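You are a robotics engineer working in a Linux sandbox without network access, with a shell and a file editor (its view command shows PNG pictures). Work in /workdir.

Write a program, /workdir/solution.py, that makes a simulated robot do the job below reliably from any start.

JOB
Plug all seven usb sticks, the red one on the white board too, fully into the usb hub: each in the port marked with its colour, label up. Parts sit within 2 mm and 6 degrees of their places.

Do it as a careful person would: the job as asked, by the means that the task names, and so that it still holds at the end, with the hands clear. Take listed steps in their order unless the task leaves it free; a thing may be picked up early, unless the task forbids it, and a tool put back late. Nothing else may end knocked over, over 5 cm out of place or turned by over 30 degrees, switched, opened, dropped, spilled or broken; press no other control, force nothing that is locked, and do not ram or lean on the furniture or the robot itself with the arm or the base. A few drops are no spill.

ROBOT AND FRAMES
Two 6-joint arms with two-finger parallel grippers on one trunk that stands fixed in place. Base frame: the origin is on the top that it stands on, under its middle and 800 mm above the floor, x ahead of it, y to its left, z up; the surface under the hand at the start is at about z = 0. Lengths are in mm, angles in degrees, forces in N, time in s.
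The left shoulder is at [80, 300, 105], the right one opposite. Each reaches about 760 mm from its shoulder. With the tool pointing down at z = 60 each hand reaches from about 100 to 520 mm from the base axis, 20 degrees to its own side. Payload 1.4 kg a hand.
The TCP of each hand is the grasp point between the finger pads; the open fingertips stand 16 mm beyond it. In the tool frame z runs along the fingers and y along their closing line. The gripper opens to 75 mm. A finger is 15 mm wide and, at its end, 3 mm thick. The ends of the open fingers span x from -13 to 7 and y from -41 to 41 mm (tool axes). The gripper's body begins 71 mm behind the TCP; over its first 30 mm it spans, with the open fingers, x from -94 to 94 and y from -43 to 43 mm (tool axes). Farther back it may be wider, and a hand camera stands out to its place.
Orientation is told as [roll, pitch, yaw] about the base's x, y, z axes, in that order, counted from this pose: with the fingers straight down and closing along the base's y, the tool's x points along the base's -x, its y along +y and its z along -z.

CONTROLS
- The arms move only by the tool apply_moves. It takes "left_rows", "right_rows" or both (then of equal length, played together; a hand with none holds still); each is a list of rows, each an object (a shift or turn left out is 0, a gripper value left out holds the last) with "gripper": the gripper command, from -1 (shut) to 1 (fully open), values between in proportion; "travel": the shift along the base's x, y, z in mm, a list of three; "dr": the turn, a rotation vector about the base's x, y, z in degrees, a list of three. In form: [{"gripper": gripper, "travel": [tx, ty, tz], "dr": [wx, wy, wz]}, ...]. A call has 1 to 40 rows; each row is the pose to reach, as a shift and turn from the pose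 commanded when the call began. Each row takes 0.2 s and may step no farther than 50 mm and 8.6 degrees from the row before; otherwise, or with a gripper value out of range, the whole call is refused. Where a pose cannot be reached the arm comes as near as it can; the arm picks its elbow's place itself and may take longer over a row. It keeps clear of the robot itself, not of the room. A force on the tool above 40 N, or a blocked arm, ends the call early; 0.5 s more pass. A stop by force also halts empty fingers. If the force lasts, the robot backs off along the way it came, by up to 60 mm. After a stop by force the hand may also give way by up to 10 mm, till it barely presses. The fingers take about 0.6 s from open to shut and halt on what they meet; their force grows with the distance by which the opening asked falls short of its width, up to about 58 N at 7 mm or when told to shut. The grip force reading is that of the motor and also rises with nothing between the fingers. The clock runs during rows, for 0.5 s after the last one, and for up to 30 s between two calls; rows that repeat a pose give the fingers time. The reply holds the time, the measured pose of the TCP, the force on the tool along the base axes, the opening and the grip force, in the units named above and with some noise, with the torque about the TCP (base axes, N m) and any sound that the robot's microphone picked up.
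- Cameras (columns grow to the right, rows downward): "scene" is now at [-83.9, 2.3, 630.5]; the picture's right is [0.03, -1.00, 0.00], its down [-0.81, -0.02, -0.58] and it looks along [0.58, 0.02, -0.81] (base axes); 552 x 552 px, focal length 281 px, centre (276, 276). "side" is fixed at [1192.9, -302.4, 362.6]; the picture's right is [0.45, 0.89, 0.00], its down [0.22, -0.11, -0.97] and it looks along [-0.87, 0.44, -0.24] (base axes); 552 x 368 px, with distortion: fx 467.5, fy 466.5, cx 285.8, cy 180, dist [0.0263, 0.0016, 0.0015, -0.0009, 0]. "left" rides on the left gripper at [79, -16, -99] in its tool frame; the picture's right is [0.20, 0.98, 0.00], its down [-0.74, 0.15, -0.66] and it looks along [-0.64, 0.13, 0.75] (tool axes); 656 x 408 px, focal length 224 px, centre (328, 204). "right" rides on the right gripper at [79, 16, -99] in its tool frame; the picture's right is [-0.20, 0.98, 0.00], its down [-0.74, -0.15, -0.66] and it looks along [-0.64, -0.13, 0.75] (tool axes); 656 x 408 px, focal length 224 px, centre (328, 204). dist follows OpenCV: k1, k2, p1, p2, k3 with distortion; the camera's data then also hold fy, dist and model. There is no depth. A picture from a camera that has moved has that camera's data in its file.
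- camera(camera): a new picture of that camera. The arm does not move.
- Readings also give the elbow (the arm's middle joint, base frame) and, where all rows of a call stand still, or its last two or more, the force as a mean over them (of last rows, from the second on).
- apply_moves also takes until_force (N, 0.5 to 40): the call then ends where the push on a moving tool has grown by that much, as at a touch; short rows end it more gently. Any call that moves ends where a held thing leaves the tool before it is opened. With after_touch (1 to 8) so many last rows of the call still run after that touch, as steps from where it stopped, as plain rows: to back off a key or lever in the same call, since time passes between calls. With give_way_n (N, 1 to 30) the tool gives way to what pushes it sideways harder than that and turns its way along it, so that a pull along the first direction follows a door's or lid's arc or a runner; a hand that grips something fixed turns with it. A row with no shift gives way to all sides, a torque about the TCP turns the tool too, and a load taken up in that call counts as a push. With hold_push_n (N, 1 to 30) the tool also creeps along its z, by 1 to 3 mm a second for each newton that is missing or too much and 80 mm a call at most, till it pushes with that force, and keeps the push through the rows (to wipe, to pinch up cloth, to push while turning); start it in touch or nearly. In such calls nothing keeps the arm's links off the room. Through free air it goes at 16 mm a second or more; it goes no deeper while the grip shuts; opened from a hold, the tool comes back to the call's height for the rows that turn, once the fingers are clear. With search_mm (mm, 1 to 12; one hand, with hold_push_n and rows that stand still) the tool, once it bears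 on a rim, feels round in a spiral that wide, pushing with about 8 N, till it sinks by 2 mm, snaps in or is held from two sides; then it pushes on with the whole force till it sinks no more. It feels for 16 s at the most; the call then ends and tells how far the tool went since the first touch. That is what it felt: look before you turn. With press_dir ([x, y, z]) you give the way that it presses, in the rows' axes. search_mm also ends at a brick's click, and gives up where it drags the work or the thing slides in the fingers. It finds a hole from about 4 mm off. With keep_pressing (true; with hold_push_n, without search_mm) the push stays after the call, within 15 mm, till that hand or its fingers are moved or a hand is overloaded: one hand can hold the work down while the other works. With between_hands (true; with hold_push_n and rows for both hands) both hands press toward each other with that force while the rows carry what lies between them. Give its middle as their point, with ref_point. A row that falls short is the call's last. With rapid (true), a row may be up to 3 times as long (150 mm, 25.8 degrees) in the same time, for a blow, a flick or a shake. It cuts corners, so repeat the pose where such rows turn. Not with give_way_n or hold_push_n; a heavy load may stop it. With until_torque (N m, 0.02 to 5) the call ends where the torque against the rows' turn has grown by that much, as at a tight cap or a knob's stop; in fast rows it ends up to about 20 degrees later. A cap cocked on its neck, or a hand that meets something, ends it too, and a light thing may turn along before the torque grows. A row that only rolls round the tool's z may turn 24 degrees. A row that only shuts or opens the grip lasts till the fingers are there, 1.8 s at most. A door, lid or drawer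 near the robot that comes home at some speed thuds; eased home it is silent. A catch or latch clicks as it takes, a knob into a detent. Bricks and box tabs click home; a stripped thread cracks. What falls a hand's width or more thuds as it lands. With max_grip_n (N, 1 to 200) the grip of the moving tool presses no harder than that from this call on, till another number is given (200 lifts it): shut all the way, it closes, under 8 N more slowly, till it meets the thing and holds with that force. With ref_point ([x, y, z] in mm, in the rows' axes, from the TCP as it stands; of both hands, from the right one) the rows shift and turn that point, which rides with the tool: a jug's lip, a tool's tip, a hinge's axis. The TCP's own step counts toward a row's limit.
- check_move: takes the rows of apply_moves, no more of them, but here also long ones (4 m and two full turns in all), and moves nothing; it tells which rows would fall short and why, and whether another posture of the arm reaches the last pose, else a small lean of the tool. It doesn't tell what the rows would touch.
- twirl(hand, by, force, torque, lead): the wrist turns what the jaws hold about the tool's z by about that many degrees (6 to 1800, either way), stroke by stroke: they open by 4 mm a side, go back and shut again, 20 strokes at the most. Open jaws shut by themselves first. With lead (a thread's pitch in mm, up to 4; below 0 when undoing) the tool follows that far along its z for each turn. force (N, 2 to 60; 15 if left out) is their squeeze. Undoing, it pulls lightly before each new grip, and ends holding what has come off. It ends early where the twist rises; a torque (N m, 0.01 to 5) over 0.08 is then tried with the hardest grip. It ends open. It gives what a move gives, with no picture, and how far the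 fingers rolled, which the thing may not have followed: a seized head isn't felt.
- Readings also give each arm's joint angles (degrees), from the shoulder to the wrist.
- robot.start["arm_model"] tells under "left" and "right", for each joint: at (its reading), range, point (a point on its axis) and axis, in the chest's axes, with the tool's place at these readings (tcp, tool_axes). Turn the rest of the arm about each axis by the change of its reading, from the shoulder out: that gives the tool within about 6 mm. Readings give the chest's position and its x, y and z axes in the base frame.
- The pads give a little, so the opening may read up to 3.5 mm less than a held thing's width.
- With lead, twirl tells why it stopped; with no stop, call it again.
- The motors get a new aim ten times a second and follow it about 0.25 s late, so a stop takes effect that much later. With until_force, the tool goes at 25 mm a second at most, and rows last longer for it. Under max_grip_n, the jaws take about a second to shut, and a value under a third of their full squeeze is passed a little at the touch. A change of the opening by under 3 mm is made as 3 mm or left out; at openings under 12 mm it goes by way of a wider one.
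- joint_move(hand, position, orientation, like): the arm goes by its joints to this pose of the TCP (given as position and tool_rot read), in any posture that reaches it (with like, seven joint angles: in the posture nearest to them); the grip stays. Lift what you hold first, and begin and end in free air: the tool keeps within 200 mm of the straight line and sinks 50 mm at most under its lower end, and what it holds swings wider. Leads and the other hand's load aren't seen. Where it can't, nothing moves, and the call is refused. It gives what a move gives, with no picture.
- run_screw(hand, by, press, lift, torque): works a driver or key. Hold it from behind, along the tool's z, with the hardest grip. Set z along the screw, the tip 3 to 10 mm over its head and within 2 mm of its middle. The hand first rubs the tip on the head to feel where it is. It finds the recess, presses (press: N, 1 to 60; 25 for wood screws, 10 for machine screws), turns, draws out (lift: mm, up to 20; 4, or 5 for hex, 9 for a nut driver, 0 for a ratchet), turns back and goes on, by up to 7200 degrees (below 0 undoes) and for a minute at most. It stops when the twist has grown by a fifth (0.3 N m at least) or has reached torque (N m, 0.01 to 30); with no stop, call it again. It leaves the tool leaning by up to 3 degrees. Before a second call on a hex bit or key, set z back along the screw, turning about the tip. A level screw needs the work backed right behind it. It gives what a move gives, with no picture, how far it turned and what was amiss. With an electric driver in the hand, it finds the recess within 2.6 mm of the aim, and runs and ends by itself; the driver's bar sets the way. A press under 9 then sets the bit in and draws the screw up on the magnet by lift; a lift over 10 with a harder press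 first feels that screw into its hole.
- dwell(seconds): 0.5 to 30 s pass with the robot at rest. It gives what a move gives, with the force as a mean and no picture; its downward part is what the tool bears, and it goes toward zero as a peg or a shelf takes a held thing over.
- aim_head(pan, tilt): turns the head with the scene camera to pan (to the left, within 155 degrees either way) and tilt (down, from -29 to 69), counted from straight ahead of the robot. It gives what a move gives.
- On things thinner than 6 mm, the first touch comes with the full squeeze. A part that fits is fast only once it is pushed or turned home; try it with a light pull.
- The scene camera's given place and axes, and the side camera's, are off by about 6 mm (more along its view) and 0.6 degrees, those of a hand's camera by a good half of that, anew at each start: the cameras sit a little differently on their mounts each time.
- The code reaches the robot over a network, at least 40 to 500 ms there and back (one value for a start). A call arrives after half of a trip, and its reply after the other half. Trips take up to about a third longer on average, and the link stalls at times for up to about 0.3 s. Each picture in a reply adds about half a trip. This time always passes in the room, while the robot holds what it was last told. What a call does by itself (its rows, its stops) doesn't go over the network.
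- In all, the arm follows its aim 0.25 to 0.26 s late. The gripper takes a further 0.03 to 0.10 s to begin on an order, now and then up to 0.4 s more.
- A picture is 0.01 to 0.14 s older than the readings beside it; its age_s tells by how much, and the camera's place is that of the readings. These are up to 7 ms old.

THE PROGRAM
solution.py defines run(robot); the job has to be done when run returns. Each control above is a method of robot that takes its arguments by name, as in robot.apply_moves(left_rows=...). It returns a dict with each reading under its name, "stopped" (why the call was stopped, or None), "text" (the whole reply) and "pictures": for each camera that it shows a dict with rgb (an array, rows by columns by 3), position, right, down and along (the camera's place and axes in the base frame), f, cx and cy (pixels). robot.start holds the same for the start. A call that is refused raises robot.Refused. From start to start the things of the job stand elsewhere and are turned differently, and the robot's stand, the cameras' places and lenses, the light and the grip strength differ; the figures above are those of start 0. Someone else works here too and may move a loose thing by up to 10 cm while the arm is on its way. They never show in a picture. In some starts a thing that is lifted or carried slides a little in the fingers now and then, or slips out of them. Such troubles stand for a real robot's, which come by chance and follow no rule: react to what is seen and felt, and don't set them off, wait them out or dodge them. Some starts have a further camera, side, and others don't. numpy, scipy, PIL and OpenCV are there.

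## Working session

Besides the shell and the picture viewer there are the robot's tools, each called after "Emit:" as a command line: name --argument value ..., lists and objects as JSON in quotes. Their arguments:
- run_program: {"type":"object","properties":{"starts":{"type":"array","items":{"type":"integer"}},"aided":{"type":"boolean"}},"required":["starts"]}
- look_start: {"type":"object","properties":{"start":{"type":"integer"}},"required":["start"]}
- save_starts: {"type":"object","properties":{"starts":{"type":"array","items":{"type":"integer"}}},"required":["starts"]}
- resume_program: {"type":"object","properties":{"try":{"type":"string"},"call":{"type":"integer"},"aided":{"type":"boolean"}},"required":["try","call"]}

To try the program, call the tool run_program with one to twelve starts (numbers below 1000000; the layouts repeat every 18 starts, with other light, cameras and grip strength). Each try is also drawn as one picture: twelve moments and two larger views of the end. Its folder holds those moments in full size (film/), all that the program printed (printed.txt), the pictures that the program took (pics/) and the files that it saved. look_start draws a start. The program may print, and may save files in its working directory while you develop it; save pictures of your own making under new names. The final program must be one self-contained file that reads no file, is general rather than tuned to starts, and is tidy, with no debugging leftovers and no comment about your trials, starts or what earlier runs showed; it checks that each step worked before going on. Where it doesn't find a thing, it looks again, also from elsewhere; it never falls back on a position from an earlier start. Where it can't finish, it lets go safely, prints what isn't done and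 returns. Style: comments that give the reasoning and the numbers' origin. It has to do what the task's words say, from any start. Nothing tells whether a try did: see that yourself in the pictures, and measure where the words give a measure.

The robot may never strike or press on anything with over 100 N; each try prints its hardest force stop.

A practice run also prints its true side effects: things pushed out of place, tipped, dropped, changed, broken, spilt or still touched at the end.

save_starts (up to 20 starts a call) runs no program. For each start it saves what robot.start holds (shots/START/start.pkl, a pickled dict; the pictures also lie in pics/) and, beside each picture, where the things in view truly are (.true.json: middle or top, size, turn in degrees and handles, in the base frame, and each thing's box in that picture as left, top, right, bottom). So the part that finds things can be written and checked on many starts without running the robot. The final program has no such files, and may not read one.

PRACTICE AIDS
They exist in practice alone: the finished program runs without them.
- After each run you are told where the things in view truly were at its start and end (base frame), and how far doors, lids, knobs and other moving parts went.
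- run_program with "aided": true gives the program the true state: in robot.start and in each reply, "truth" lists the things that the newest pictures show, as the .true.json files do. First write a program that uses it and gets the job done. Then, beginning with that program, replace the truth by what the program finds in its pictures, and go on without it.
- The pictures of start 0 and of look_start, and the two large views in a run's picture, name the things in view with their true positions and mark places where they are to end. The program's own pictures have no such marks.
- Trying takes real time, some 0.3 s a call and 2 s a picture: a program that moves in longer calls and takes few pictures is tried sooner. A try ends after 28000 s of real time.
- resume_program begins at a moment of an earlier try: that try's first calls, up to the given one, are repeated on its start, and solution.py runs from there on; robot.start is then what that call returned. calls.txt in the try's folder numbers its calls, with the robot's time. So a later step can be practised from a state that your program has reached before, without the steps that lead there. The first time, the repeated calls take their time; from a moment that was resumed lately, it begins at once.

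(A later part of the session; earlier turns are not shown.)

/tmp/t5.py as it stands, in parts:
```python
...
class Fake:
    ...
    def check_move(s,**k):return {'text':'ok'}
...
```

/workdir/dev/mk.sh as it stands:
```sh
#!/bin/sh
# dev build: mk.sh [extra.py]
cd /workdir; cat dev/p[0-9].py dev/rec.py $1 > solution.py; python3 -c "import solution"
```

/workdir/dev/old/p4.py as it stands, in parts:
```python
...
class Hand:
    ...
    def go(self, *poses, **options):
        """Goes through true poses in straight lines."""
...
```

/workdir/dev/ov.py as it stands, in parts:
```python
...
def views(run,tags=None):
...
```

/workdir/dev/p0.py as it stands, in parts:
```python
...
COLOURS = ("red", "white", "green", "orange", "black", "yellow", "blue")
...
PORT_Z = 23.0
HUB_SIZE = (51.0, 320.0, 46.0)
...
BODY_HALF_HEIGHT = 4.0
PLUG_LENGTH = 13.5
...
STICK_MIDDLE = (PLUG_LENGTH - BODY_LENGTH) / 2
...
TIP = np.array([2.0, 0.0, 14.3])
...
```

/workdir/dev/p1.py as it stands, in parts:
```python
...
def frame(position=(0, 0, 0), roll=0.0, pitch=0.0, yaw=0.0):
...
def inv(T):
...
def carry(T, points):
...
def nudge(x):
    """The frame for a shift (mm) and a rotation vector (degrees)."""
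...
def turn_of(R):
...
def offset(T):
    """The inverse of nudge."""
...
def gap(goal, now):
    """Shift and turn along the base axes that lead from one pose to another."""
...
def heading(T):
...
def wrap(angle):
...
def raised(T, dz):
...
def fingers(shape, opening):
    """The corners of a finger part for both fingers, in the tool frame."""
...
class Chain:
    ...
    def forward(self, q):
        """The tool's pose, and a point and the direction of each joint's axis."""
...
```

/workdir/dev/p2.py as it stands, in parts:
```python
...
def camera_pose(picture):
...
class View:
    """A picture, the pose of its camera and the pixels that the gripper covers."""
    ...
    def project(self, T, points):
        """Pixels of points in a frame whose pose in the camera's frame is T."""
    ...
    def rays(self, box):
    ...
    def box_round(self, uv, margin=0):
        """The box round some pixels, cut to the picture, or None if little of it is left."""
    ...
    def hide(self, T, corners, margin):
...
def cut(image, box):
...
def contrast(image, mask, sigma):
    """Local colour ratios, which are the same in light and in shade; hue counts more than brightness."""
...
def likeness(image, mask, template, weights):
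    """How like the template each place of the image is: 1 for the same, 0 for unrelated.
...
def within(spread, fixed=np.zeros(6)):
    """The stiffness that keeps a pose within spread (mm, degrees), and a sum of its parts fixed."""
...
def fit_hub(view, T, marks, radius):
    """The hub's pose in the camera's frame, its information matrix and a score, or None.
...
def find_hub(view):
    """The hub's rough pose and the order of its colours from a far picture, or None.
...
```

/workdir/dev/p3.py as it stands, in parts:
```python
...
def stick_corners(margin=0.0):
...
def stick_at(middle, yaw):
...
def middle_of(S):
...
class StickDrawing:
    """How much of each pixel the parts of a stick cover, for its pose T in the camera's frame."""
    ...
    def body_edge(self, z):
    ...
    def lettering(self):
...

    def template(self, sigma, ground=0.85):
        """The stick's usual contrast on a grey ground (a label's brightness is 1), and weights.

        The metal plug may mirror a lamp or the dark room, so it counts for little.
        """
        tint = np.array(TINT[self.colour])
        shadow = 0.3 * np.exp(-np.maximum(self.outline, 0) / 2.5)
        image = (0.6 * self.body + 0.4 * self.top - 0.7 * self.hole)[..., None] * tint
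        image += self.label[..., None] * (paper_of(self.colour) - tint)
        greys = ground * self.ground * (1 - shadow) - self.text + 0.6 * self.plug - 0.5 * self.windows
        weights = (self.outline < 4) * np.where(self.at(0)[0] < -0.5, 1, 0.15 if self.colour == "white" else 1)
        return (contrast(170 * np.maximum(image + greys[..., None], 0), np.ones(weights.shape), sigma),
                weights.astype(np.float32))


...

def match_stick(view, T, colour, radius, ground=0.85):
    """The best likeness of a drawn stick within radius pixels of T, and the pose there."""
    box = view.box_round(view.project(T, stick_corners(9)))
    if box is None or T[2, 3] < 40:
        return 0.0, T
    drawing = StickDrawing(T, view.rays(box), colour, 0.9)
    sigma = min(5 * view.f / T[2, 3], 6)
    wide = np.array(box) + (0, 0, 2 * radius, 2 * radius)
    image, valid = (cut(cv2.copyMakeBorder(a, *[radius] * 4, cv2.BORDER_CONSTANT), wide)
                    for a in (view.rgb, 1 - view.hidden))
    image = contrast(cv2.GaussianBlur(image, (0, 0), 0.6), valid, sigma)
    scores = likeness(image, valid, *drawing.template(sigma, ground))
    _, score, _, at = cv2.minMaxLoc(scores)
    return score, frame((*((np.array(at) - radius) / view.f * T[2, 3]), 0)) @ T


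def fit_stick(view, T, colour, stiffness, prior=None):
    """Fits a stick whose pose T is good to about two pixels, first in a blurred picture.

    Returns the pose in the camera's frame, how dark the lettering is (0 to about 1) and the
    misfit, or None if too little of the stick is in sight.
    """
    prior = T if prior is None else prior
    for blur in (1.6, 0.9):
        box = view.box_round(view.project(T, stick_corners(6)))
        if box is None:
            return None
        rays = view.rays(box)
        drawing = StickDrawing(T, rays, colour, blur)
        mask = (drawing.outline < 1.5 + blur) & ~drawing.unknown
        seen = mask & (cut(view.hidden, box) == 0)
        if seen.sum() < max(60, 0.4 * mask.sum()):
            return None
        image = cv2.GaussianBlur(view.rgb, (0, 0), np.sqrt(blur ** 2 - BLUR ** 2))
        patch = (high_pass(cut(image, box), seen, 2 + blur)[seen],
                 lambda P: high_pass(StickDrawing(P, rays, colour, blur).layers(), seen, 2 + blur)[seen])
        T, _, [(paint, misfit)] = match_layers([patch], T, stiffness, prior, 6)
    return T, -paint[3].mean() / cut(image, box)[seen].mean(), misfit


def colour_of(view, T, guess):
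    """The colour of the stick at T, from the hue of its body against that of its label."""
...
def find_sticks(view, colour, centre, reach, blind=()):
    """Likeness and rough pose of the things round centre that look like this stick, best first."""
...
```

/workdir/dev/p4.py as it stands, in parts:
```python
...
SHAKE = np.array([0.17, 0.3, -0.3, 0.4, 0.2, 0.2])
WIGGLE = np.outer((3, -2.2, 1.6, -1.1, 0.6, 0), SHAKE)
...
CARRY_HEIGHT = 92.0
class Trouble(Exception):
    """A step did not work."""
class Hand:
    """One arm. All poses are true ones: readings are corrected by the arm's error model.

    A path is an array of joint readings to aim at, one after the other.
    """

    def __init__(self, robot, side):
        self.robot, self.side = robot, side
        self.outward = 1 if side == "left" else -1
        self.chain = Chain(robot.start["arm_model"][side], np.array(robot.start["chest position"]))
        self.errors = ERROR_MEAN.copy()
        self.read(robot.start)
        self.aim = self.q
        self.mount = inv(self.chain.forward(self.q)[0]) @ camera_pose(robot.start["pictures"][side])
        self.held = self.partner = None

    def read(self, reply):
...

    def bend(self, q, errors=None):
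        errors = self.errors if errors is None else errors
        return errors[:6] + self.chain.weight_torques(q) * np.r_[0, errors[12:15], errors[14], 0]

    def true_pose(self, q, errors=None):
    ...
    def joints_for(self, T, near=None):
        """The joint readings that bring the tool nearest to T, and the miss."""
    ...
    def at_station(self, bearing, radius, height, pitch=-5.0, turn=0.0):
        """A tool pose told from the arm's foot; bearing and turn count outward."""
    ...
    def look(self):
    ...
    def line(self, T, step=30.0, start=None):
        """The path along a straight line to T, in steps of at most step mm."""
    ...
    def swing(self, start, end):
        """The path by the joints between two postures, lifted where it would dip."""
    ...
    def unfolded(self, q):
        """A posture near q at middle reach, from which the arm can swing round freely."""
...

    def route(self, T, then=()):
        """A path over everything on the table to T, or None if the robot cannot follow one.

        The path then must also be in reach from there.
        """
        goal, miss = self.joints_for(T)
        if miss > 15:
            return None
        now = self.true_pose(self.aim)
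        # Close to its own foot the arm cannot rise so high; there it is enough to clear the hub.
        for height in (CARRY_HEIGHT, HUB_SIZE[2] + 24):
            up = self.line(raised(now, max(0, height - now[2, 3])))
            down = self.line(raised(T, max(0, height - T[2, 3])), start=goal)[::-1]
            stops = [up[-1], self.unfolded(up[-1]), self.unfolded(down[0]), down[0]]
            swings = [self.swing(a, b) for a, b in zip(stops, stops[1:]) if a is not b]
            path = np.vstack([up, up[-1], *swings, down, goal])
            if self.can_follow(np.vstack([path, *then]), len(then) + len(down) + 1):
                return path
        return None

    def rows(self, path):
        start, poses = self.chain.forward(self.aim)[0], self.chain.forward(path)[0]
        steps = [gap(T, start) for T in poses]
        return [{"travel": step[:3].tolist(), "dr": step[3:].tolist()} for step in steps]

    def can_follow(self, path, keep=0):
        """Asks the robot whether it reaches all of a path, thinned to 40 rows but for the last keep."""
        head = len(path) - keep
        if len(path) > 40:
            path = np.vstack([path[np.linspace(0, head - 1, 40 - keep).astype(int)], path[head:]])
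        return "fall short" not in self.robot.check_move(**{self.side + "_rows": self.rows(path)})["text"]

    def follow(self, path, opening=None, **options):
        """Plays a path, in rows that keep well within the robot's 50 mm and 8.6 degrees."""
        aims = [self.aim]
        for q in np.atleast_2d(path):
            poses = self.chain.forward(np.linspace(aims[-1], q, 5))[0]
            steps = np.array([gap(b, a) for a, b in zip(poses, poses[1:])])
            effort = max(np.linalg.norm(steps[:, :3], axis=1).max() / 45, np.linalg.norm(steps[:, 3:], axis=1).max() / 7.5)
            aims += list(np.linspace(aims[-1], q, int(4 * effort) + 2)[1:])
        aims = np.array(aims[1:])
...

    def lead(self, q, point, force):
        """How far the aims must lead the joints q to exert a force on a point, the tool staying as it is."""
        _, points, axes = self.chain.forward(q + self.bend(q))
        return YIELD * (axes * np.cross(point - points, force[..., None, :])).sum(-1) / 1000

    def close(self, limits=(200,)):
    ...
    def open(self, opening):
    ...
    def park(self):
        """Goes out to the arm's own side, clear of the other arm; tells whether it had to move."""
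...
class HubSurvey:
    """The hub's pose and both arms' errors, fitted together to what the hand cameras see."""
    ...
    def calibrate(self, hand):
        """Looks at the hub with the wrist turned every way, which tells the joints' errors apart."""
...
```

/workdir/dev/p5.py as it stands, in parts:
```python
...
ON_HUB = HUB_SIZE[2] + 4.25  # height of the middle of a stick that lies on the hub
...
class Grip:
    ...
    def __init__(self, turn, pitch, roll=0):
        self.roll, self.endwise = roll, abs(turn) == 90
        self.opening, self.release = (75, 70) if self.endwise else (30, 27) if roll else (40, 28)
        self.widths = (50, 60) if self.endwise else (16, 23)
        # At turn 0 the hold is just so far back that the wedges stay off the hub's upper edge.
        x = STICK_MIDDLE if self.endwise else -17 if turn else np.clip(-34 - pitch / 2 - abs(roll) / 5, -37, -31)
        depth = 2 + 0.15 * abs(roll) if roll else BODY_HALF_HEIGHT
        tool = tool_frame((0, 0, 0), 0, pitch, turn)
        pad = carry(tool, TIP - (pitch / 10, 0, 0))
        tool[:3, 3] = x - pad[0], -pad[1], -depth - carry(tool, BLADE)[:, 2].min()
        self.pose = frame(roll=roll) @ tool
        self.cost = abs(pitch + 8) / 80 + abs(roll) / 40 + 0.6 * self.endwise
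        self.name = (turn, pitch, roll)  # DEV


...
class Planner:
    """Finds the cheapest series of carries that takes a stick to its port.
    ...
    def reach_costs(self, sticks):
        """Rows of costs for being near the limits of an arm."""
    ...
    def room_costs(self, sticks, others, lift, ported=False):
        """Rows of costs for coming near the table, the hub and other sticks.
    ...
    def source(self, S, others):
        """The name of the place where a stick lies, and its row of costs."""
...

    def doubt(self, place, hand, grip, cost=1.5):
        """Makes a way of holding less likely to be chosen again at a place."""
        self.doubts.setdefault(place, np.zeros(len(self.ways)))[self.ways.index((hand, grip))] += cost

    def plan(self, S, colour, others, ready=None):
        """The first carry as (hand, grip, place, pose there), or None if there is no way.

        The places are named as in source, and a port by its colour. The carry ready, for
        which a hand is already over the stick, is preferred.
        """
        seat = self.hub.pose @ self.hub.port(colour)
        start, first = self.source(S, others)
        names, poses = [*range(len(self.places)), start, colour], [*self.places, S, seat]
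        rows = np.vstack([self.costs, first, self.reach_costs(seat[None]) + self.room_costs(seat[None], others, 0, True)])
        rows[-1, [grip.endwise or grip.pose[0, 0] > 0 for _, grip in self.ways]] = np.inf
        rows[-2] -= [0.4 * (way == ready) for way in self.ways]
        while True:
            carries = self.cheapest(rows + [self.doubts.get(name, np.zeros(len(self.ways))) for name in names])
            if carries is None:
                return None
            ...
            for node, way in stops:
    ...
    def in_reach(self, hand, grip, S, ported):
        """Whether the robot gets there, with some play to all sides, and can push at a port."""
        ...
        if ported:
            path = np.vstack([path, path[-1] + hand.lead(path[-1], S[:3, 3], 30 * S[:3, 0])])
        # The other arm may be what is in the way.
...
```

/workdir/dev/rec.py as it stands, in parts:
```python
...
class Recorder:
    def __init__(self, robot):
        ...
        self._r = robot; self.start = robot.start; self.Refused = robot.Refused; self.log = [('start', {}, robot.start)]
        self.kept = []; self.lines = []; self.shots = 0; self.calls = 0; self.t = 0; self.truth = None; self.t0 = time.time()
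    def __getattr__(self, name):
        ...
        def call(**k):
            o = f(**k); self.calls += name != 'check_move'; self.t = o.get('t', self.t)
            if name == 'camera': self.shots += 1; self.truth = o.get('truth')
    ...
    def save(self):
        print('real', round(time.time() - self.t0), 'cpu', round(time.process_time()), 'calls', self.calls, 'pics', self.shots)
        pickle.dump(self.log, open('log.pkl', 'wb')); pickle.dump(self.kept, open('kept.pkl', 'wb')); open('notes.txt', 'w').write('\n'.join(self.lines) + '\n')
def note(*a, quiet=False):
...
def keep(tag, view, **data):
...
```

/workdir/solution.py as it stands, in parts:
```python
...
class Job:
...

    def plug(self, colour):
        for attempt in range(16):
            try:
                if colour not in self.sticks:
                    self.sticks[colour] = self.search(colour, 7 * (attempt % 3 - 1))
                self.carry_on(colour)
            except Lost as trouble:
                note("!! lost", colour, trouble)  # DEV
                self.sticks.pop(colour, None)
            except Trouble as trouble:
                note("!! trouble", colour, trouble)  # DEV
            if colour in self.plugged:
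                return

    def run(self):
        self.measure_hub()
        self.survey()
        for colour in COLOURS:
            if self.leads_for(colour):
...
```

```bash
cd /workdir; mkdir -p dev/v1; cp dev/p?.py dev/v1/; cat > /tmp/e.py <<'E'
import re
def sub(path, old, new, count=1):
    s=open(path).read()
    assert s.count(old)>=1, (path, old[:60])
    assert count!=1 or s.count(old)==1, ('many', path, old[:60])
    open(path,'w').write(s.replace(old,new))
def between(path, first, last, new):
    s=open(path).read()
    assert s.count(first)==1,(path,first,s.count(first))
    a=s.index(first); b=s.index(last,a) if last else len(s)
    open(path,'w').write(s[:a]+new+s[b:])
E
cp /tmp/e.py dev/ed.py
cat > /tmp/a.py <<'E'
exec(open('/workdir/dev/ed.py').read())
p3,p4,p5='/workdir/dev/p3.py','/workdir/dev/p4.py','/workdir/dev/p5.py'
sub(p3,"def template(self, sigma, ground=0.85):","def template(self, sigma):")
sub(p3,"greys = ground * self.ground","greys = 0.85 * self.ground")
between(p3,"def match_stick(","def fit_stick(",'''def match_stick(view, T, colour, radius, close=False):
    """The best likeness of a drawn stick within radius pixels of T, and the pose there.

    From close by the pattern on its top is enough, so shadows and background can be left out.
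    """
    box = view.box_round(view.project(T, stick_corners(9)))
    if box is None or T[2, 3] < 40:
        return 0.0, T
    drawing = StickDrawing(T, view.rays(box), colour, 0.9)
    sigma = 1.5 if close else min(5 * view.f / T[2, 3], 6)
    template, weights = drawing.template(sigma)
    if close:
        weights = ((drawing.body_edge(BODY_HALF_HEIGHT) < -1) & ~drawing.unknown).astype(np.float32)
    wide = np.array(box) + (0, 0, 2 * radius, 2 * radius)
    image, valid = (cut(cv2.copyMakeBorder(a, *[radius] * 4, cv2.BORDER_CONSTANT), wide)
                    for a in (view.rgb, 1 - view.hidden))
    image = contrast(cv2.GaussianBlur(image, (0, 0), 0.6), valid, sigma)
    _, score, _, at = cv2.minMaxLoc(likeness(image, valid, template, weights))
    return score, frame((*((np.array(at) - radius) / view.f * T[2, 3]), 0)) @ T


def at_known_distance(T, spread):
    """The stiffness for a stick at T that may move within spread, but not along the line of sight.

    One picture tells that distance only to some millimetres, and mostly too short.
    """
    middle = np.array([STICK_MIDDLE, 0, 0])
    sight = middle - inv(T)[:3, 3]
    sight /= np.linalg.norm(sight)
    return within(spread, np.r_[sight, np.radians(np.cross(middle, sight))])


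def along_sight(S, camera, normal, distance):
    """The stick S, slid along the line of sight till it has moved by distance along normal."""
    sight = middle_of(S) - camera
    return frame(sight * distance / (sight @ normal)) @ S


''')
sub(p4,"""    A path is an array of joint readings to aim at, one after the other.
""","""    A path is an array of joint readings to aim at, one after the other. The robot is commanded
    to each aim plus a small trim that makes up for the sag at the present place.
""")
sub(p4,"""        self.aim = self.q
        self.mount""","""        self.start_afresh()
        self.mount""")
sub(p4,"""    def bend(self, q""","""    def start_afresh(self):
        \"\"\"Counts on from where the arm is, as the robot does after a stop.\"\"\"
        self.aim = self.command = self.q
        self.trim = np.zeros(6)

    def bend(self, q""")
between(p4,"    def route(self","    def lead(self",'''    def route(self, T, then=()):
        """Paths over everything on the table and down to T, or None if the robot cannot follow any.

        The path then must also be in reach from there.
        """
        goal, miss = self.joints_for(T)
        if miss > 15:
            return None
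        now = self.true_pose(self.aim)
        # Close to its own foot the arm cannot rise so high; there it is enough to clear the hub.
        for height in (CARRY_HEIGHT, HUB_SIZE[2] + 24):
            up = self.line(raised(now, max(0, height - now[2, 3])))
            down = np.vstack([self.line(raised(T, max(0, height - T[2, 3])), start=goal)[::-1], goal])
            stops = [up[-1], self.unfolded(up[-1]), self.unfolded(down[0]), down[0]]
            over = np.vstack([up, up[-1], *(self.swing(a, b) for a, b in zip(stops, stops[1:]) if a is not b)])
            if self.can_follow(np.vstack([over, down, *then]), len(down) + len(then)):
                return over, down
        return None

    def rows(self, path):
        start, poses = self.chain.forward(self.command)[0], self.chain.forward(path)[0]
        steps = [gap(T, start) for T in poses]
        return [{"travel": step[:3].tolist(), "dr": step[3:].tolist()} for step in steps]

    def can_follow(self, path, keep):
        """Asks the robot whether it reaches all of a path, thinned to 30 rows but for the last keep."""
        head = len(path) - keep
        if len(path) > 30:
            path = np.vstack([path[np.linspace(0, head - 1, 30 - keep).astype(int)], path[head:]])
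        try:
            return "fall short" not in self.robot.check_move(**{self.side + "_rows": self.rows(path)})["text"]
        except self.robot.Refused:
            return False

    def follow(self, path, opening=None, **options):
        """Plays a path, in rows that keep well within the robot's 50 mm and 8.6 degrees."""
        path, commands = np.atleast_2d(path), [self.command]
        for q in path + self.trim:
            poses = self.chain.forward(np.linspace(commands[-1], q, 5))[0]
            steps = np.array([gap(b, a) for a, b in zip(poses, poses[1:])])
            effort = (np.linalg.norm(steps.reshape(4, 2, 3), axis=2) / (45, 7.5)).max()
            commands += list(np.linspace(commands[-1], q, int(4 * effort) + 2)[1:])
        commands = np.array(commands[1:])
        while len(commands):
            rows = self.rows(commands[:40])
            # Rotation vectors are ambiguous near half a turn, so a call ends well before that.
            count = next((k for k, row in enumerate(rows) if np.linalg.norm(row["dr"]) > 110), len(rows))
            if opening is not None:
                rows[0]["gripper"] = float(np.clip(opening / 37.5 - 1, -1, 1))
            reply = self.robot.apply_moves(**{self.side + "_rows": rows[:count]}, **options)
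            self.read(reply)
            if "out of reach" in reply["text"] or "leant" in reply["text"]: note("   ??", self.side, [l[:130] for l in reply["text"].split("\\n") if "out of reach" in l or "leant" in l], quiet="leant" not in reply["text"])  # DEV
            if reply["stopped"]:
                self.start_afresh()
                raise Trouble(reply["stopped"])
            self.command, commands = commands[count - 1], commands[count:]
        self.aim = path[-1]

    def travel(self, T, opening=None):
        paths = self.route(T)
        if paths is None:
            raise Trouble("no way there")
        over, down = paths
        self.trim = np.zeros(6)
        self.follow(np.vstack([over, over[-1] + WIGGLE]), opening)
        off = gap(self.true_pose(self.aim), self.pose)  # DEV
        if np.abs(off).max() > 4: note("   ?? off", self.side, off.round(1))  # DEV
        # Up here the arm is free, so it stands where it is commanded, even if a row fell short.
        self.start_afresh()
        if np.abs(down - self.q).max() > 1.5:
            self.follow(down)

    def glide(self, T, step):
        """Goes straight to T and works the joints through their friction there."""
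        path = self.line(T, step)
        self.follow(np.vstack([path[:-1], path[-1] + WIGGLE]))

    def settle(self, T, step=15.0, tolerance=1.2):
        """Goes to T through free air and trims what is left, up to the width of the joints' friction."""
        for _ in range(3):
            self.glide(T, step)
            self.trim = np.clip(self.trim + 0.7 * (self.aim - self.q), -0.6, 0.6)
            miss = np.linalg.norm(gap(T, self.pose)[:3])
            if miss < tolerance:
                return
        if miss > 4:
            raise Trouble("the hand does not get to its place")

''')
sub(p5,"depth = 2 + 0.15 * abs(roll) if roll else BODY_HALF_HEIGHT","""# The fingertips' rounded ends touch the ground 1.5 mm before their outlines would.
        depth = 2 + 0.15 * abs(roll) if roll else BODY_HALF_HEIGHT - 1.25""")
sub(p5,"30 * S[:3, 0]","28 * S[:3, 0]")
E
python3 /tmp/a.py
cat > dev/p6.py <<'E'


# ---------------------------------------------------------------------------- the job

# Where a hand looks out over its half of the table: bearing, radius and turn as in Hand.at_station.
LOOKOUTS = ((10, 400, 10), (0, 260, -100), (-20, 300, 10), (-40, 260, -90), (-60, 300, 10))
# A plug slides in freely for 5 mm, resists from there on, and snaps home from about 8 mm.
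SEATED = PLUG_LENGTH - 2.0
UP = np.array([0.0, 0.0, 1.0])
PLUG_TIP = frame((PLUG_LENGTH, 0, 0))


class Lost(Trouble):
    """A stick is not where it was thought to be."""


def back(T, distance):
    """A tool pose, drawn back along the fingers."""
    return T @ frame((0, 0, -distance))


def lying(S):
    return stick_at(middle_of(S), heading(S))


def tip_in(port, S):
    """Where the tip of the plug is in a port's frame."""
    return (inv(port) @ S @ PLUG_TIP)[:3, 3]


def on_axis(port, depth):
    """The pose of a stick that is in line with a port, its tip at some depth."""
    return port @ frame((depth - PLUG_LENGTH, 0, 0))


def pitched(S, x, pitch):
    """A stick's pose, pitched about the point x of its axis."""
    return S @ frame((x, 0, 0), pitch=pitch) @ frame((-x, 0, 0))


class Job:
    def __init__(self, robot):
        self.robot = robot
        self.hands = [Hand(robot, side) for side in ("left", "right")]
        self.hands[0].partner, self.hands[1].partner = self.hands[::-1]
        # sticks holds the poses as far as known; depths holds those sticks that were let go in their ports.
        self.sticks, self.depths, self.leads, self.views = {}, {}, {}, []
        self.surveys = 0

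    def scene(self):
        picture = self.robot.camera(camera="scene")["pictures"]["scene"]
        return View(picture, camera_pose(picture))

    def others(self, colour):
        return [S for name, S in self.sticks.items() if name != colour]

    def seated(self, colour):
        return self.depths.get(colour, 0) > SEATED

    def measure_hub(self):
        found = find_hub(self.scene())
        for pan, tilt in ((0, 55), (20, 50), (-20, 50), (0, 68)):
            if found is None:
                for hand in self.hands:
                    hand.park()
                self.robot.aim_head(pan=pan, tilt=tilt)
                found = find_hub(self.scene())
        if found is None:
            raise Trouble("the hub was not found")
        self.hub = HubSurvey(self.hands, *found)
        for hand in self.hands:
            if not (self.hub.calibrate(hand) or self.hub.calibrate(hand)):
                raise Trouble(f"the {hand.side} hand's camera does not make out the hub")
        self.planner = Planner(self.hub)

    # ------------------------------------------------------------------------ finding sticks

    def survey(self):
        """Pictures of the whole table, each time from somewhat different places."""
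        shift = (0, 9, -9)[self.surveys % 3]
        self.surveys += 1
        for hand in self.hands:
            hand.park()
        self.views, self.leads = [self.scene()], {}
        for hand in self.hands:
            for bearing, radius, turn in LOOKOUTS:
                with contextlib.suppress(Trouble):
                    # Nearly shut fingers hide least.
                    hand.travel(hand.at_station(bearing + shift, radius + shift, 135, -5, turn), 20)
                    self.views.append(hand.look())
            hand.park()
        for view in self.views: keep("survey", view)  # DEV

    def blind(self):
        return [self.hub.corners, *(carry(self.sticks[colour], stick_corners(2)) for colour in self.depths)]

    def leads_for(self, colour):
        """The places where the survey shows something like this stick, likeliest first."""
        if colour not in self.leads:
            found = []
            for view in self.views:
                camera = view.pose[:3, 3]
                for x, y in itertools.product((130, 370, 610), (-330, -90, 150, 390)):
                    # The white board, 13 mm thick, lies far out on the left.
                    centre = np.array([x, y, 17 if x > 500 and y > 0 else 4])
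                    # Beyond 5.5 mm a pixel a stick is only a speck.
                    if np.sum((camera - centre) ** 2) / (view.f * camera[2]) < 5.5:
                        found += find_sticks(view, colour, centre, 125, self.blind())
            groups = []
            for score, S in sorted(found, key=lambda entry: -entry[0]):
                group = next((g for g in groups if np.linalg.norm(middle_of(g[1]) - middle_of(S)) < 35), None)
                if group is None:
                    groups.append(group := [0.0, S])
                group[0] += max(0.0, score - 0.4) ** 2
            groups.sort(key=lambda g: -g[0])
            self.leads[colour] = [S for weight, S in groups[:3] if weight > max(0.03, 0.25 * groups[0][0])]
            note("leads", colour, [(round(w, 2), *middle_of(S)[:2].round().tolist(), round(heading(S))) for w, S in groups[:3]], quiet=True)  # DEV
        return self.leads[colour]

    def search(self, colour):
        """The next place to look for a stick; where none is left, the table is surveyed anew."""
        if not self.leads_for(colour):
            self.survey()
        if not self.leads_for(colour):
            raise Lost("it is nowhere to be seen")
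        return self.leads[colour].pop(0)

    def spot(self, hand, colour):
        """Finds a stick from 70 mm above where it should be; it may have been moved by 100 mm."""
        view, middle = hand.look(), middle_of(self.sticks[colour])
        searches = [((*middle[:2], ON_HUB), 30, ()), ((*middle[:2], 4), 125, self.blind())] if middle[2] > 35 else [(middle, 125, self.blind())]
        keep("spot", view, colour=colour, S=self.sticks[colour])  # DEV
        for centre, reach, blind in searches:
            for score, S in find_sticks(view, colour, centre, reach, blind):
                spread = (8, 8, 1 if centre[2] > 35 else 4, 1, 1, 6)
                fit = fit_stick(view, inv(view.pose) @ S, colour, within(spread)) if score > 0.52 else None
                note("  spot", colour, round(score, 2), (middle_of(S) - middle).round(), round(wrap(heading(S) - heading(self.sticks[colour]))), fit and (round(fit[1], 2), round(fit[2], 2), colour_of(view, fit[0], colour)), quiet=True)  # DEV
                if fit is None or colour_of(view, fit[0], colour) != colour:
                    continue
                # Shadows can look like the white stick, but they bear no lettering.
                if fit[1] > 0.35 if colour == "white" else score > 0.62 and fit[2] < 0.65:
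                    return lying(view.pose @ fit[0])
        raise Lost("it is not where it seemed to be")

    def inspect(self, hand, colour):
        """The pose of the stick that lies just below the fingertips, and the camera's place."""
        view, S = hand.look(), self.sticks[colour]
        if S[2, 3] > 35:
            S = along_sight(S, view.pose[:3, 3], UP, ON_HUB - S[2, 3])
        guesses = [inv(view.pose) @ stick_at(middle_of(S), heading(S) + turn) for turn in (-4, 0, 4)]
        score, T = max((match_stick(view, T, colour, 12, True) for T in guesses), key=lambda match: match[0])
        fit = fit_stick(view, T, colour, at_known_distance(T, (5, 5, 5, 0.7, 0.7, 4))) if score > 0.27 else None
        keep("inspect", view, colour=colour, S=S, fit=fit)  # DEV
        note("  inspect", colour, round(score, 2), fit and (round(fit[2], 2), offset(inv(S) @ view.pose @ fit[0]).round(1)), quiet=True)  # DEV
        if fit is None:
            raise Trouble("it is no longer under the hand")
        found = lying(view.pose @ fit[0])
        return along_sight(found, view.pose[:3, 3], UP, S[2, 3] - found[2, 3]), view.pose[:3, 3]

    def see_hub(self, view, S):
        """The hub's pose as it shows behind a stick at S. Between the two, the arm's errors cancel."""
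        view = copy.deepcopy(view)
        for stick in (S, *(self.sticks[colour] for colour in self.depths)):
            view.hide(inv(view.pose) @ stick, stick_corners(1.5), 2)
        seen = fit_hub(view, inv(view.pose) @ self.hub.pose, self.hub.marks, 16)
        note("    hub", seen and (round(seen[2], 1), (carry(view.pose @ seen[0] @ inv(self.hub.pose), S[:3, 3]) - S[:3, 3]).round(1), turn_of(view.pose @ seen[0] @ inv(self.hub.pose)).round(1)), quiet=True)  # DEV
        return self.hub.pose if seen is None else view.pose @ seen[0]

    def see_load(self, hand, colour, grip):
        """Checks that the stick is still held and measures how. Returns the view and the hub's pose."""
        if not grip.widths[0] < hand.opening < grip.widths[1]:
            raise Trouble("the stick has slipped")
        view, S = hand.look(), hand.pose @ hand.held
        prior = inv(view.pose) @ S
        # A stick that slides in the fingers also turns between the pads.
        matches = [match_stick(view, pitched(prior, grip.pose[0, 3], pitch), colour, 12, True) for pitch in (0, -12, 12)]
        score, T = max(matches, key=lambda match: match[0] + 0.05 * (match is matches[0]))
        slid = np.linalg.norm(middle_of(T) - middle_of(prior)) > 1.5
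        spread = (5, 2, 5, 2, 8, 2) if slid else (2, 1.5, 2, 1.5, 1, 1.5)
        fit = fit_stick(view, T, colour, at_known_distance(prior, spread), prior) if score > 0.24 else None
        keep("load", view, colour=colour, S=S, fit=fit, held=hand.held)  # DEV
        note("  load", colour, [round(m[0], 2) for m in matches], slid, fit and (round(fit[2], 2), offset(inv(prior) @ fit[0]).round(1)), quiet=True)  # DEV
        if fit is None:
            raise Trouble("the stick is not to be seen in the fingers")
        hand.held = inv(hand.pose) @ view.pose @ fit[0]
        return view, self.see_hub(view, view.pose @ fit[0])

    def see_depth(self, view, hub, colour, depths):
        """How deep a stick is in its port; it is looked for near the given depths. None if it is not there."""
        port = inv(view.pose) @ hub @ self.hub.port(colour)
        # A plug that is only part way in may hang.
        guesses = [pitched(on_axis(port, depth), PLUG_LENGTH - depth, pitch) for depth in depths
                   for pitch in ((0,) if depth > 10 else (0, -8, -16))]
        matches = [match_stick(view, T, colour, 2, True) for T in guesses]
        best = int(np.argmax([score for score, _ in matches]))
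        fit = fit_stick(view, matches[best][1], colour, within((3, 0.4, 0.3, 1, 1.5, 1)), guesses[best])
        keep("depth", view, colour=colour, S=view.pose @ guesses[best], fit=fit)  # DEV
        note("  depth", colour, round(matches[best][0], 2), best, fit and (round(fit[2], 2), offset(inv(port) @ fit[0] @ PLUG_TIP).round(1)), quiet=True)  # DEV
        return tip_in(port, fit[0])[0] if fit is not None and matches[best][0] > 0.24 else None

    # ------------------------------------------------------------------------ handling sticks

    def approach(self, colour):
        """Brings a hand over a stick, set for its next carry, and returns that carry."""
        ready = None
        for _ in range(5):
            step = self.planner.plan(self.sticks[colour], colour, self.others(colour), ready)
            if step is None:
                raise Lost("there is no way to take it to its port")
            hand, grip = step[:2]
            over = back(self.sticks[colour] @ grip.pose, 70)
            if (hand, grip) == ready and np.abs(gap(over, hand.pose)).max() < 20:
                return step
            hand.partner.park()
            hand.travel(over, grip.opening)
            self.sticks[colour], ready = self.spot(hand, colour), (hand, grip)
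        raise Trouble("it does not stay in one place")

    def feel_ground(self, hand, grip, S):
        """How much higher than thought a stick lies, from touching the ground beside it with some 4 N."""
        for press in (5, 11, 17):
            hand.glide(raised(S @ grip.pose, -press), 6)
            rise = (carry(hand.pose, TIP) - carry(S @ grip.pose, TIP))[2]
            note("  ground", press, round(rise, 1), "z", round(S[2, 3] + rise, 1), hand.force, quiet=True)  # DEV
            if rise > 2.5 - press:
                hand.follow(hand.line(raised(S @ grip.pose, rise + 3)))
                return rise
        raise Trouble("the fingers find no ground")

    def grasp(self, hand, grip, S, press):
        """Goes down to a stick, press mm beyond touching what it lies on, and shuts gently on it."""
        hand.glide(raised(S @ grip.pose, -press), 8)
        # The fingers centre and straighten the stick; the other errors of the hold remain.
        error = offset(inv(S @ grip.pose) @ hand.pose)
        hand.close((5, 15, 200))
        note("  grasp", error.round(1), hand.opening, hand.force, quiet=True)  # DEV
        if not grip.widths[0] < hand.opening < grip.widths[1]:
            raise Trouble(f"the fingers shut to {hand.opening} mm")
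        hand.held = inv(grip.pose @ nudge(error * (1, 0, 1, 0, 1, 0)))

    def pick_up(self, hand, colour, grip):
        for _ in range(3):
            guess = self.sticks[colour]
            hand.settle(back(guess @ grip.pose, 24))
            S, camera = self.inspect(hand, colour)
            self.sticks[colour] = S
            if np.abs(gap(S, guess)).max() < 5:
                break
        if S[2, 3] < 35:
            S = self.sticks[colour] = along_sight(S, camera, UP, self.feel_ground(hand, grip, S))
        self.grasp(hand, grip, S, 0 if grip.roll else 1)
        hand.follow(hand.line(raised(hand.pose, 15), 6))

    def put_down(self, hand, colour, grip, place):
        hand.travel(raised(place @ inv(hand.held), 20))
        hand.settle(raised(place @ inv(hand.held), 12))
        hub = self.see_load(hand, colour, grip)[1]
        self.set_down(hand, grip, hub @ inv(self.hub.pose) @ place)
        self.sticks[colour] = place

    def set_down(self, hand, grip, S):
        hand.glide(raised(S @ inv(hand.held), -1.5), 5)
        note("  set", gap(S @ inv(hand.held), hand.pose).round(1), hand.force, quiet=True)  # DEV
        self.let_go(hand, grip)

    def let_go(self, hand, grip):
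        hand.open(grip.release)
        hand.follow(hand.line(back(hand.true_pose(hand.aim), 24), 6))

    def press(self, hand, port, steps):
        """Leads the held plug's tip through steps of (depth, y, z, push in N, shake) at a port."""
        steps = np.array(steps, float)
        tips = np.array([port @ frame(step[:3]) for step in steps])
        q = hand.joints_for(tips @ inv(hand.held @ PLUG_TIP), hand.q)[0]
        hand.follow(q + hand.lead(q, port[:3, 3], steps[:, 3:4] * port[:3, 0]) + steps[:, 4:] * SHAKE)

    def touch_face(self, hand, colour, grip, port):
        """Rests the plug's tip on the hub, half beside the mouth. Returns the port's pose.

        The touch tells the stick's distance from the camera, which the picture alone does not.
        """
        self.press(hand, port, [(depth, 5, 0, push, (-1) ** k) for k, (depth, push) in enumerate(
            ((-4, 0), (-2, 0), (0, 0), (1, 0), (2, 0.7), (2, 1.5), (2, 2.2), (2, 3), (2, 3)))] + [(2, 5, 0, 3, 0)])
        view, hub = self.see_load(hand, colour, grip)
        port, S = hub @ self.hub.port(colour), hand.pose @ hand.held
        T = inv(view.pose) @ along_sight(S, view.pose[:3, 3], port[:3, 0], -tip_in(port, S)[0])
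        fit = fit_stick(view, T, colour, within((0.15, 1, 2, 1, 2, 1)))
        hand.held = inv(hand.pose) @ view.pose @ (T if fit is None else fit[0])
        note("  touch", colour, tip_in(port, S).round(1), offset(inv(port) @ hand.pose @ hand.held @ PLUG_TIP).round(1), "grip", offset(grip.pose @ hand.held).round(1), hand.force, quiet=True)  # DEV
        return port

    def enter(self, hand, colour, grip):
        """Works the plug into the mouth of its port, and returns the port's pose.

        The mouth takes the plug from about 1 mm off, and friction keeps the arm from being so
        exact. So the tip is rubbed to and fro over the mouth under a push of 2 N.
        """
        port = self.hub.pose @ self.hub.port(colour)
        hand.travel(raised(on_axis(port, -10), 40) @ inv(hand.held))
        port = self.see_load(hand, colour, grip)[1] @ self.hub.port(colour)
        hand.follow(hand.line(on_axis(port, -10) @ inv(hand.held), 12))
        for attempt in range(4):
            hand.settle(on_axis(port, -6) @ frame((0, 5, 0)) @ inv(hand.held), tolerance=1.5)
            port = self.touch_face(hand, colour, grip, port)
            k = np.arange(31 + 15 * attempt)
            across = (5 + attempt / 2) * np.cos(k * np.pi / 3)
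            upward = (3.5 + attempt / 2) * np.sin(2 * np.pi * k / k[-1])
            rub = [(2, y, z, 2 + attempt / 2, 0.7 * (-1) ** i) for i, (y, z) in enumerate(zip(across, upward))]
            self.press(hand, port, rub + [(3, 0, 0, 3, shake) for shake in (1, -1, 1, 0)])
            felt = tip_in(port, hand.pose @ hand.held)
            seen = tip_in(self.see_load(hand, colour, grip)[1] @ self.hub.port(colour), hand.pose @ hand.held)
            note("  swept", colour, felt.round(1), seen.round(1), hand.force, quiet=attempt == 0)  # DEV
            if felt[0] + seen[0] > 2 * 2.3 and np.abs(seen[1:]).max() < 2.5:
                # Plug and port are now in line, so the plug's place is the best measure of the port's.
                return port @ frame(tip_in(port, hand.pose @ hand.held) * (0, 1, 1))
            self.press(hand, port, [(depth, 0, 0, 0, (-1) ** depth) for depth in range(1, -8, -1)])
        raise Trouble("the plug does not find the port")

    def push_home(self, hand, colour, grip, port):
        """Pushes till the picture shows the plug seated, and lets go. About 0.7 of the push asked arrives."""
        self.depths[colour], self.sticks[colour] = 5, self.hub.pose @ self.hub.port(colour)
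        last = 3
        for push in (23, 28):
            ramp = np.r_[np.linspace(last, push, 10), [push] * 4]
            try:
                self.press(hand, port, [(PLUG_LENGTH, 0, 0, force, (-1) ** k) for k, force in enumerate(ramp)])
                last = push
            except Trouble as trouble:
                note("!! push", trouble)  # DEV
                # The robot takes an arm that lags far behind its aim for blocked, and eases off.
                last = 0
            view, S = hand.look(), hand.pose @ hand.held
            felt = tip_in(port, S)[0]
            depth = self.see_depth(view, self.see_hub(view, S), colour, (4, 7, 10, 13)) or 0
            note("  pushed", colour, push, round(felt, 1), round(depth, 1), hand.force, quiet=depth > SEATED)  # DEV
            if depth > SEATED:
                break
        self.press(hand, port, [(felt, 0, 0, force, (-1) ** k * (force > 0))
                                for k, force in enumerate(np.linspace(last, 0, 12))])
        self.let_go(hand, grip)

    def check_port(self, hand, colour):
        """Looks how deep a stick that was let go sits in its port."""
        view = hand.look()
        depth = self.see_depth(view, self.see_hub(view, self.sticks[colour]), colour, (4, 7, 10, 13))
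        note(colour, "in", depth and round(depth, 1), hand.side)  # DEV
        if depth is None:
            del self.depths[colour]
            self.sticks[colour] = raised(on_axis(self.sticks[colour], -15), 4 - PORT_Z)
        else:
            self.depths[colour] = depth

    def push_again(self, colour):
        """Takes hold of a stick that is only part way in its port, and pushes it home."""
        port = self.hub.pose @ self.hub.port(colour)
        hand, grip = self.planner.way_to_port(colour, self.others(colour))
        hand.partner.park()
        hand.travel(back(on_axis(port, self.depths[colour]) @ grip.pose, 45), grip.release)
        hand.settle(back(on_axis(port, self.depths[colour]) @ grip.pose, 24))
        self.check_port(hand, colour)
        if colour in self.depths and not self.seated(colour):
            try:
                self.grasp(hand, grip, on_axis(port, self.depths[colour]), 1)
                self.push_home(hand, colour, grip, port)
            except Trouble:
                self.let_go(hand, grip)
            self.check_port(hand, colour)

    def recover(self, hand, colour, grip):
        """After trouble: a stick that is still held goes back where it was taken from."""
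        if colour in self.depths or hand.held is None:
            self.let_go(hand, grip)
        elif hand.opening < 5:
            # It fell out on the way, so most likely it lies below the hand.
            self.sticks[colour], self.leads[colour] = stick_at((*hand.pose[:2, 3], 4), heading(hand.pose @ hand.held)), []
            self.let_go(hand, grip)
        else:
            port = self.hub.pose @ self.hub.port(colour)
            if np.linalg.norm(tip_in(port, hand.pose @ hand.held)) < 15:
                self.press(hand, port, [(-8, 0, 0, force, 0) for force in (0, -2, -4, -2, 0)])
            hand.travel(raised(self.sticks[colour] @ inv(hand.held), 12))
            self.set_down(hand, grip, self.sticks[colour])

    def carry_on(self, colour):
        """One carry of a stick toward its port."""
        hand, grip, place, pose = self.approach(colour)
        start = self.planner.source(self.sticks[colour], [])[0]
        note(colour, hand.side, grip.name, "to", place, quiet=place != colour)  # DEV
        try:
            self.pick_up(hand, colour, grip)
            if place == colour:
                self.push_home(hand, colour, grip, self.enter(hand, colour, grip))
                self.check_port(hand, colour)
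            else:
                self.put_down(hand, colour, grip, pose)
        except Trouble as trouble:
            note("!!", colour, hand.side, grip.name, place, str(trouble)[:110])  # DEV
            self.planner.doubt(start if hand.held is None else place, hand, grip, 0.6)
            self.recover(hand, colour, grip)

    def plug(self, colour):
        for attempt in range(7):
            try:
                if colour in self.depths:
                    self.push_again(colour)
                    continue
                if colour not in self.sticks:
                    self.sticks[colour] = self.search(colour)
                self.carry_on(colour)
            except Lost as trouble:
                note("!! lost", colour, trouble)  # DEV
                self.sticks.pop(colour, None)
            except Trouble as trouble:
                note("!! trouble", colour, str(trouble)[:110])  # DEV
            finally:
                if self.seated(colour):
                    return

    def run(self):
        self.measure_hub()
        self.survey()
        for colour in COLOURS:
            if self.leads_for(colour):
                self.sticks[colour] = self.leads[colour].pop(0)

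        def under_ports(colour):
            x, y, _ = carry(inv(self.hub.pose), middle_of(self.sticks.get(colour, frame((1000, 0, 0)))))
            return -120 < x < 0 and abs(y) < HUB_SIZE[1] / 2 + 40

        # Sticks that lie in front of the hub go first, before plugged ones stand out over them.
        for colour in sorted(self.hub.order, key=under_ports, reverse=True):
            self.plug(colour)


def run(robot):
    robot = Recorder(robot)  # DEV
    job = Job(robot)
    try:
        job.run()
    except Trouble as trouble:
        print("Stopped:", trouble)
    except BaseException:  # DEV
        robot.save(); raise  # DEV
    for hand in job.hands:
        with contextlib.suppress(Trouble):
            hand.park()
    missing = [colour for colour in COLOURS if not job.seated(colour)]
    print("Not plugged in: " + ", ".join(missing) if missing else "All seven sticks are plugged in.")
    robot.save()  # DEV
E
cat > /tmp/a.py <<'E'
exec(open('/workdir/dev/ed.py').read())
p5,p6,rec='/workdir/dev/p5.py','/workdir/dev/p6.py','/workdir/dev/rec.py'
between(p6,"    def plug(self","    def run(self",'''    def plug(self, colour):
        for _ in range(7):
            if self.seated(colour):
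                return
            try:
                if colour in self.depths:
                    self.push_again(colour)
                else:
                    if colour not in self.sticks:
                        self.sticks[colour] = self.search(colour)
                    self.carry_on(colour)
            except Lost as trouble:
                note("!! lost", colour, trouble)  # DEV
                self.sticks.pop(colour, None)
            except Trouble as trouble:
                note("!! trouble", colour, str(trouble)[:110])  # DEV

''')
sub(p5,'''        rows = np.vstack([self.costs, first, self.reach_costs(seat[None]) + self.room_costs(seat[None], others, 0, True)])
        rows[-1, [grip.endwise or grip.pose[0, 0] > 0 for _, grip in self.ways]] = np.inf
''','''        rows = np.vstack([self.costs, first, self.port_costs(seat, others)])
''')
sub(p5,'''    def doubt(self''','''    def port_costs(self, seat, others):
        row = (self.reach_costs(seat[None]) + self.room_costs(seat[None], others, 0, True))[0]
        row[[grip.endwise or grip.pose[0, 0] > 0 for _, grip in self.ways]] = np.inf
        return row

    def way_to_port(self, colour, others):
        """The best hand and grip for a stick that is in its port."""
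        seat = self.hub.pose @ self.hub.port(colour)
        row = self.port_costs(seat, others) + self.doubts.get(colour, 0)
        for way in np.argsort(row)[:np.isfinite(row).sum()]:
            if (colour, way) in self.reachable or self.in_reach(*self.ways[way], seat, True):
                return self.ways[way]
        raise Trouble("no hand gets to the port")

    def doubt(self''')
sub(rec,"o = f(**k); ","t=time.time(); o = f(**k); self.spent[name]=self.spent.get(name,0)+time.time()-t; self.n[name]=self.n.get(name,0)+1; ")
sub(rec,"self.kept = [];","self.spent = {}; self.n = {}; self.kept = [];")
sub(rec,"'calls', self.calls, 'pics', self.shots)","'sim', round(self.t), {k[:5]:(self.n[k],round(v)) for k,v in self.spent.items()})")
E
python3 /tmp/a.py; dev/mk.sh
```

```text
(no output)
```

Emit:
run_program --starts '[0]' --aided true

```text
start 0: the program ran to its end; ended at 1410 s after 724 calls; force stops 0; side effects: none; picture: runs/018_start0/film.png
truly, at the start (base frame, mm): usb stick middle [679.0, 355.0, 17.0], turned -89.0 degrees; usb stick middle [152.0, -21.0, 4.0], turned 114.0 degrees; usb stick middle [270.0, -193.0, 4.0], turned -62.0 degrees; usb stick middle [402.0, -118.0, 4.0], turned -106.0 degrees; usb stick middle [378.0, 230.0, 4.0], turned -72.0 degrees; usb stick middle [476.0, -218.0, 4.0], turned -71.0 degrees; usb stick middle [169.0, -187.0, 4.0], turned 125.0 degrees; crimp pin middle [404.0, 294.0, 3.0], turned -59.0 degrees; bench scale middle [425.0, -400.0, 9.0], turned -90.0 degrees; camera target plate middle [533.0, 275.0, 14.0], turned -91.0 degrees; bench scale tare button middle [339.0, -455.0, 19.0], slid to -0.0 (shut 0.0, open 2.0); copier power key middle [590.0, -366.0, 46.0], slid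 to -0.0 (shut 0.0, open 2.0); dowel pin middle [416.0, 91.0, 29.0], turned -90.0 degrees; dowel pin middle [364.0, 91.0, 29.0], turned -90.0 degrees; red test lead middle [395.0, 494.0, 3.0]; pin stand middle [390.0, 65.0, 9.0], turned -90.0 degrees
truly, at the end (base frame, mm): usb stick middle [243.0, 267.0, 23.0], turned -179.0 degrees; usb stick middle [243.0, 222.0, 23.0], turned -180.0 degrees; usb stick middle [242.0, 176.0, 23.0], turned -180.0 degrees; usb stick middle [243.0, 130.0, 23.0], turned -180.0 degrees; usb stick middle [243.0, 84.0, 23.0], turned -180.0 degrees; usb stick middle [476.0, -218.0, 4.0], turned -71.0 degrees; usb stick middle [243.0, -8.0, 23.0], turned -180.0 degrees; bench scale tare button middle [339.0, -455.0, 19.0], slid to -0.0 (shut 0.0, open 2.0); bench scale middle [425.0, -400.0, 9.0], turned -90.0 degrees; red test lead middle [395.0, 494.0, 3.0]; steel parts dish middle [390.0, -590.0, 21.0], turned -90.0 degrees; copier copy key middle [590.0, -410.0, 46.0], slid to -0.0 (shut 0.0, open 2.0); copier power key middle [590.0, -366.0, 46.0], slid to -0.0 (shut 0.0, open 2.0); copier check key middle [590.0, -450.0, 46.0], slid to -0.0 (shut 0.0, open 2.0); camera target plate middle [533.0, 275.0, 14.0], turned -91.0 degrees; copier erase key middle [590.0, -490.0, 46.0], slid to -0.0 (shut 0.0, open 2.0)
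truly, parts that move: bench scale tare button slides from 0 (shut) to 2 (open) mm: -0 at the start, -0 to -0 on the way, -0 at the end; copier power key slides from 0 (shut) to 2 (open) mm: -0 at the start, -0 to -0 on the way, -0 at the end; copier erase key slides from 0 (shut) to 2 (open) mm: -0 at the start, -0 to -0 on the way, -0 at the end; copier copy key slides from 0 (shut) to 2 (open) mm: -0 at the start, -0 to -0 on the way, -0 at the end; copier check key slides from 0 (shut) to 2 (open) mm: -0 at the start, -0 to -0 on the way, -0 at the end; pendant reverse key slides from 0 (shut) to 2 (open) mm: -0 at the start, -0 to -0 on the way, -0 at the end; pendant minus key slides from 0 (shut) to 2 (open) mm: -0 at the start, -0 to -0 on the way, -0 at the end; pendant stop key slides from 0 (shut) to 2 (open) mm: -0 at the start, -0 to -0 on the way, -0 at the end
17 cal left 7 [ 0.3  0.  -1.4 -1.1  1.4  1.4 -0.7 -4.4  5.7 -0.8  0.1  0.1  0.1  0.2  0.7] [265.1 129.6  -0.1] 19
34 cal right 7 [-0.7  0.6 -2.   0.1  0.3 -0.3 -1.7  0.7 -0.6 -0.3  0.3  0.1  0.1  0.3  0.8] [264.3 128.9  -0.4] 47
64 white left (0, -8, 0) to white
89 white in 11.9 left
110 red left (0, 6, 0) to red
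132 red in 12.2 left
157 green left (0, -8, 0) to green
177 !! push stopped in row 14 (left hand): the arm was blocked; the commanded pose is now the measured one
182 green in 11.6 left
183    ?? off left [-4.3  0.8  0.1 -0.3  1.2 -0.5]
185 orange right (0, -8, 0) to orange
207   pushed orange 23 18.4 0 [-16.4   4.4  -2.1]
209   pushed orange 28 20.0 0 [-20.1   5.7  -0.6]
213 orange in 12.5 right
219 black left (0, 6, 0) to black
244 black in 12.4 left
249 !! lost yellow there is no way to take it to its port
282 !! lost yellow there is no way to take it to its port
315 !! lost yellow there is no way to take it to its port
347 !! lost yellow there is no way to take it to its port
380 !! lost yellow there is no way to take it to its port
413 !! lost yellow there is no way to take it to its port
446 !! lost yellow there is no way to take it to its port
449 blue right (0, -8, 0) to blue
473 blue in 12.5 right
Not plugged in: yellow
real 1750 cpu 269 sim 1410 {'camer': (149, 175), 'check': (250, 206), 'apply': (325, 1104)}
```

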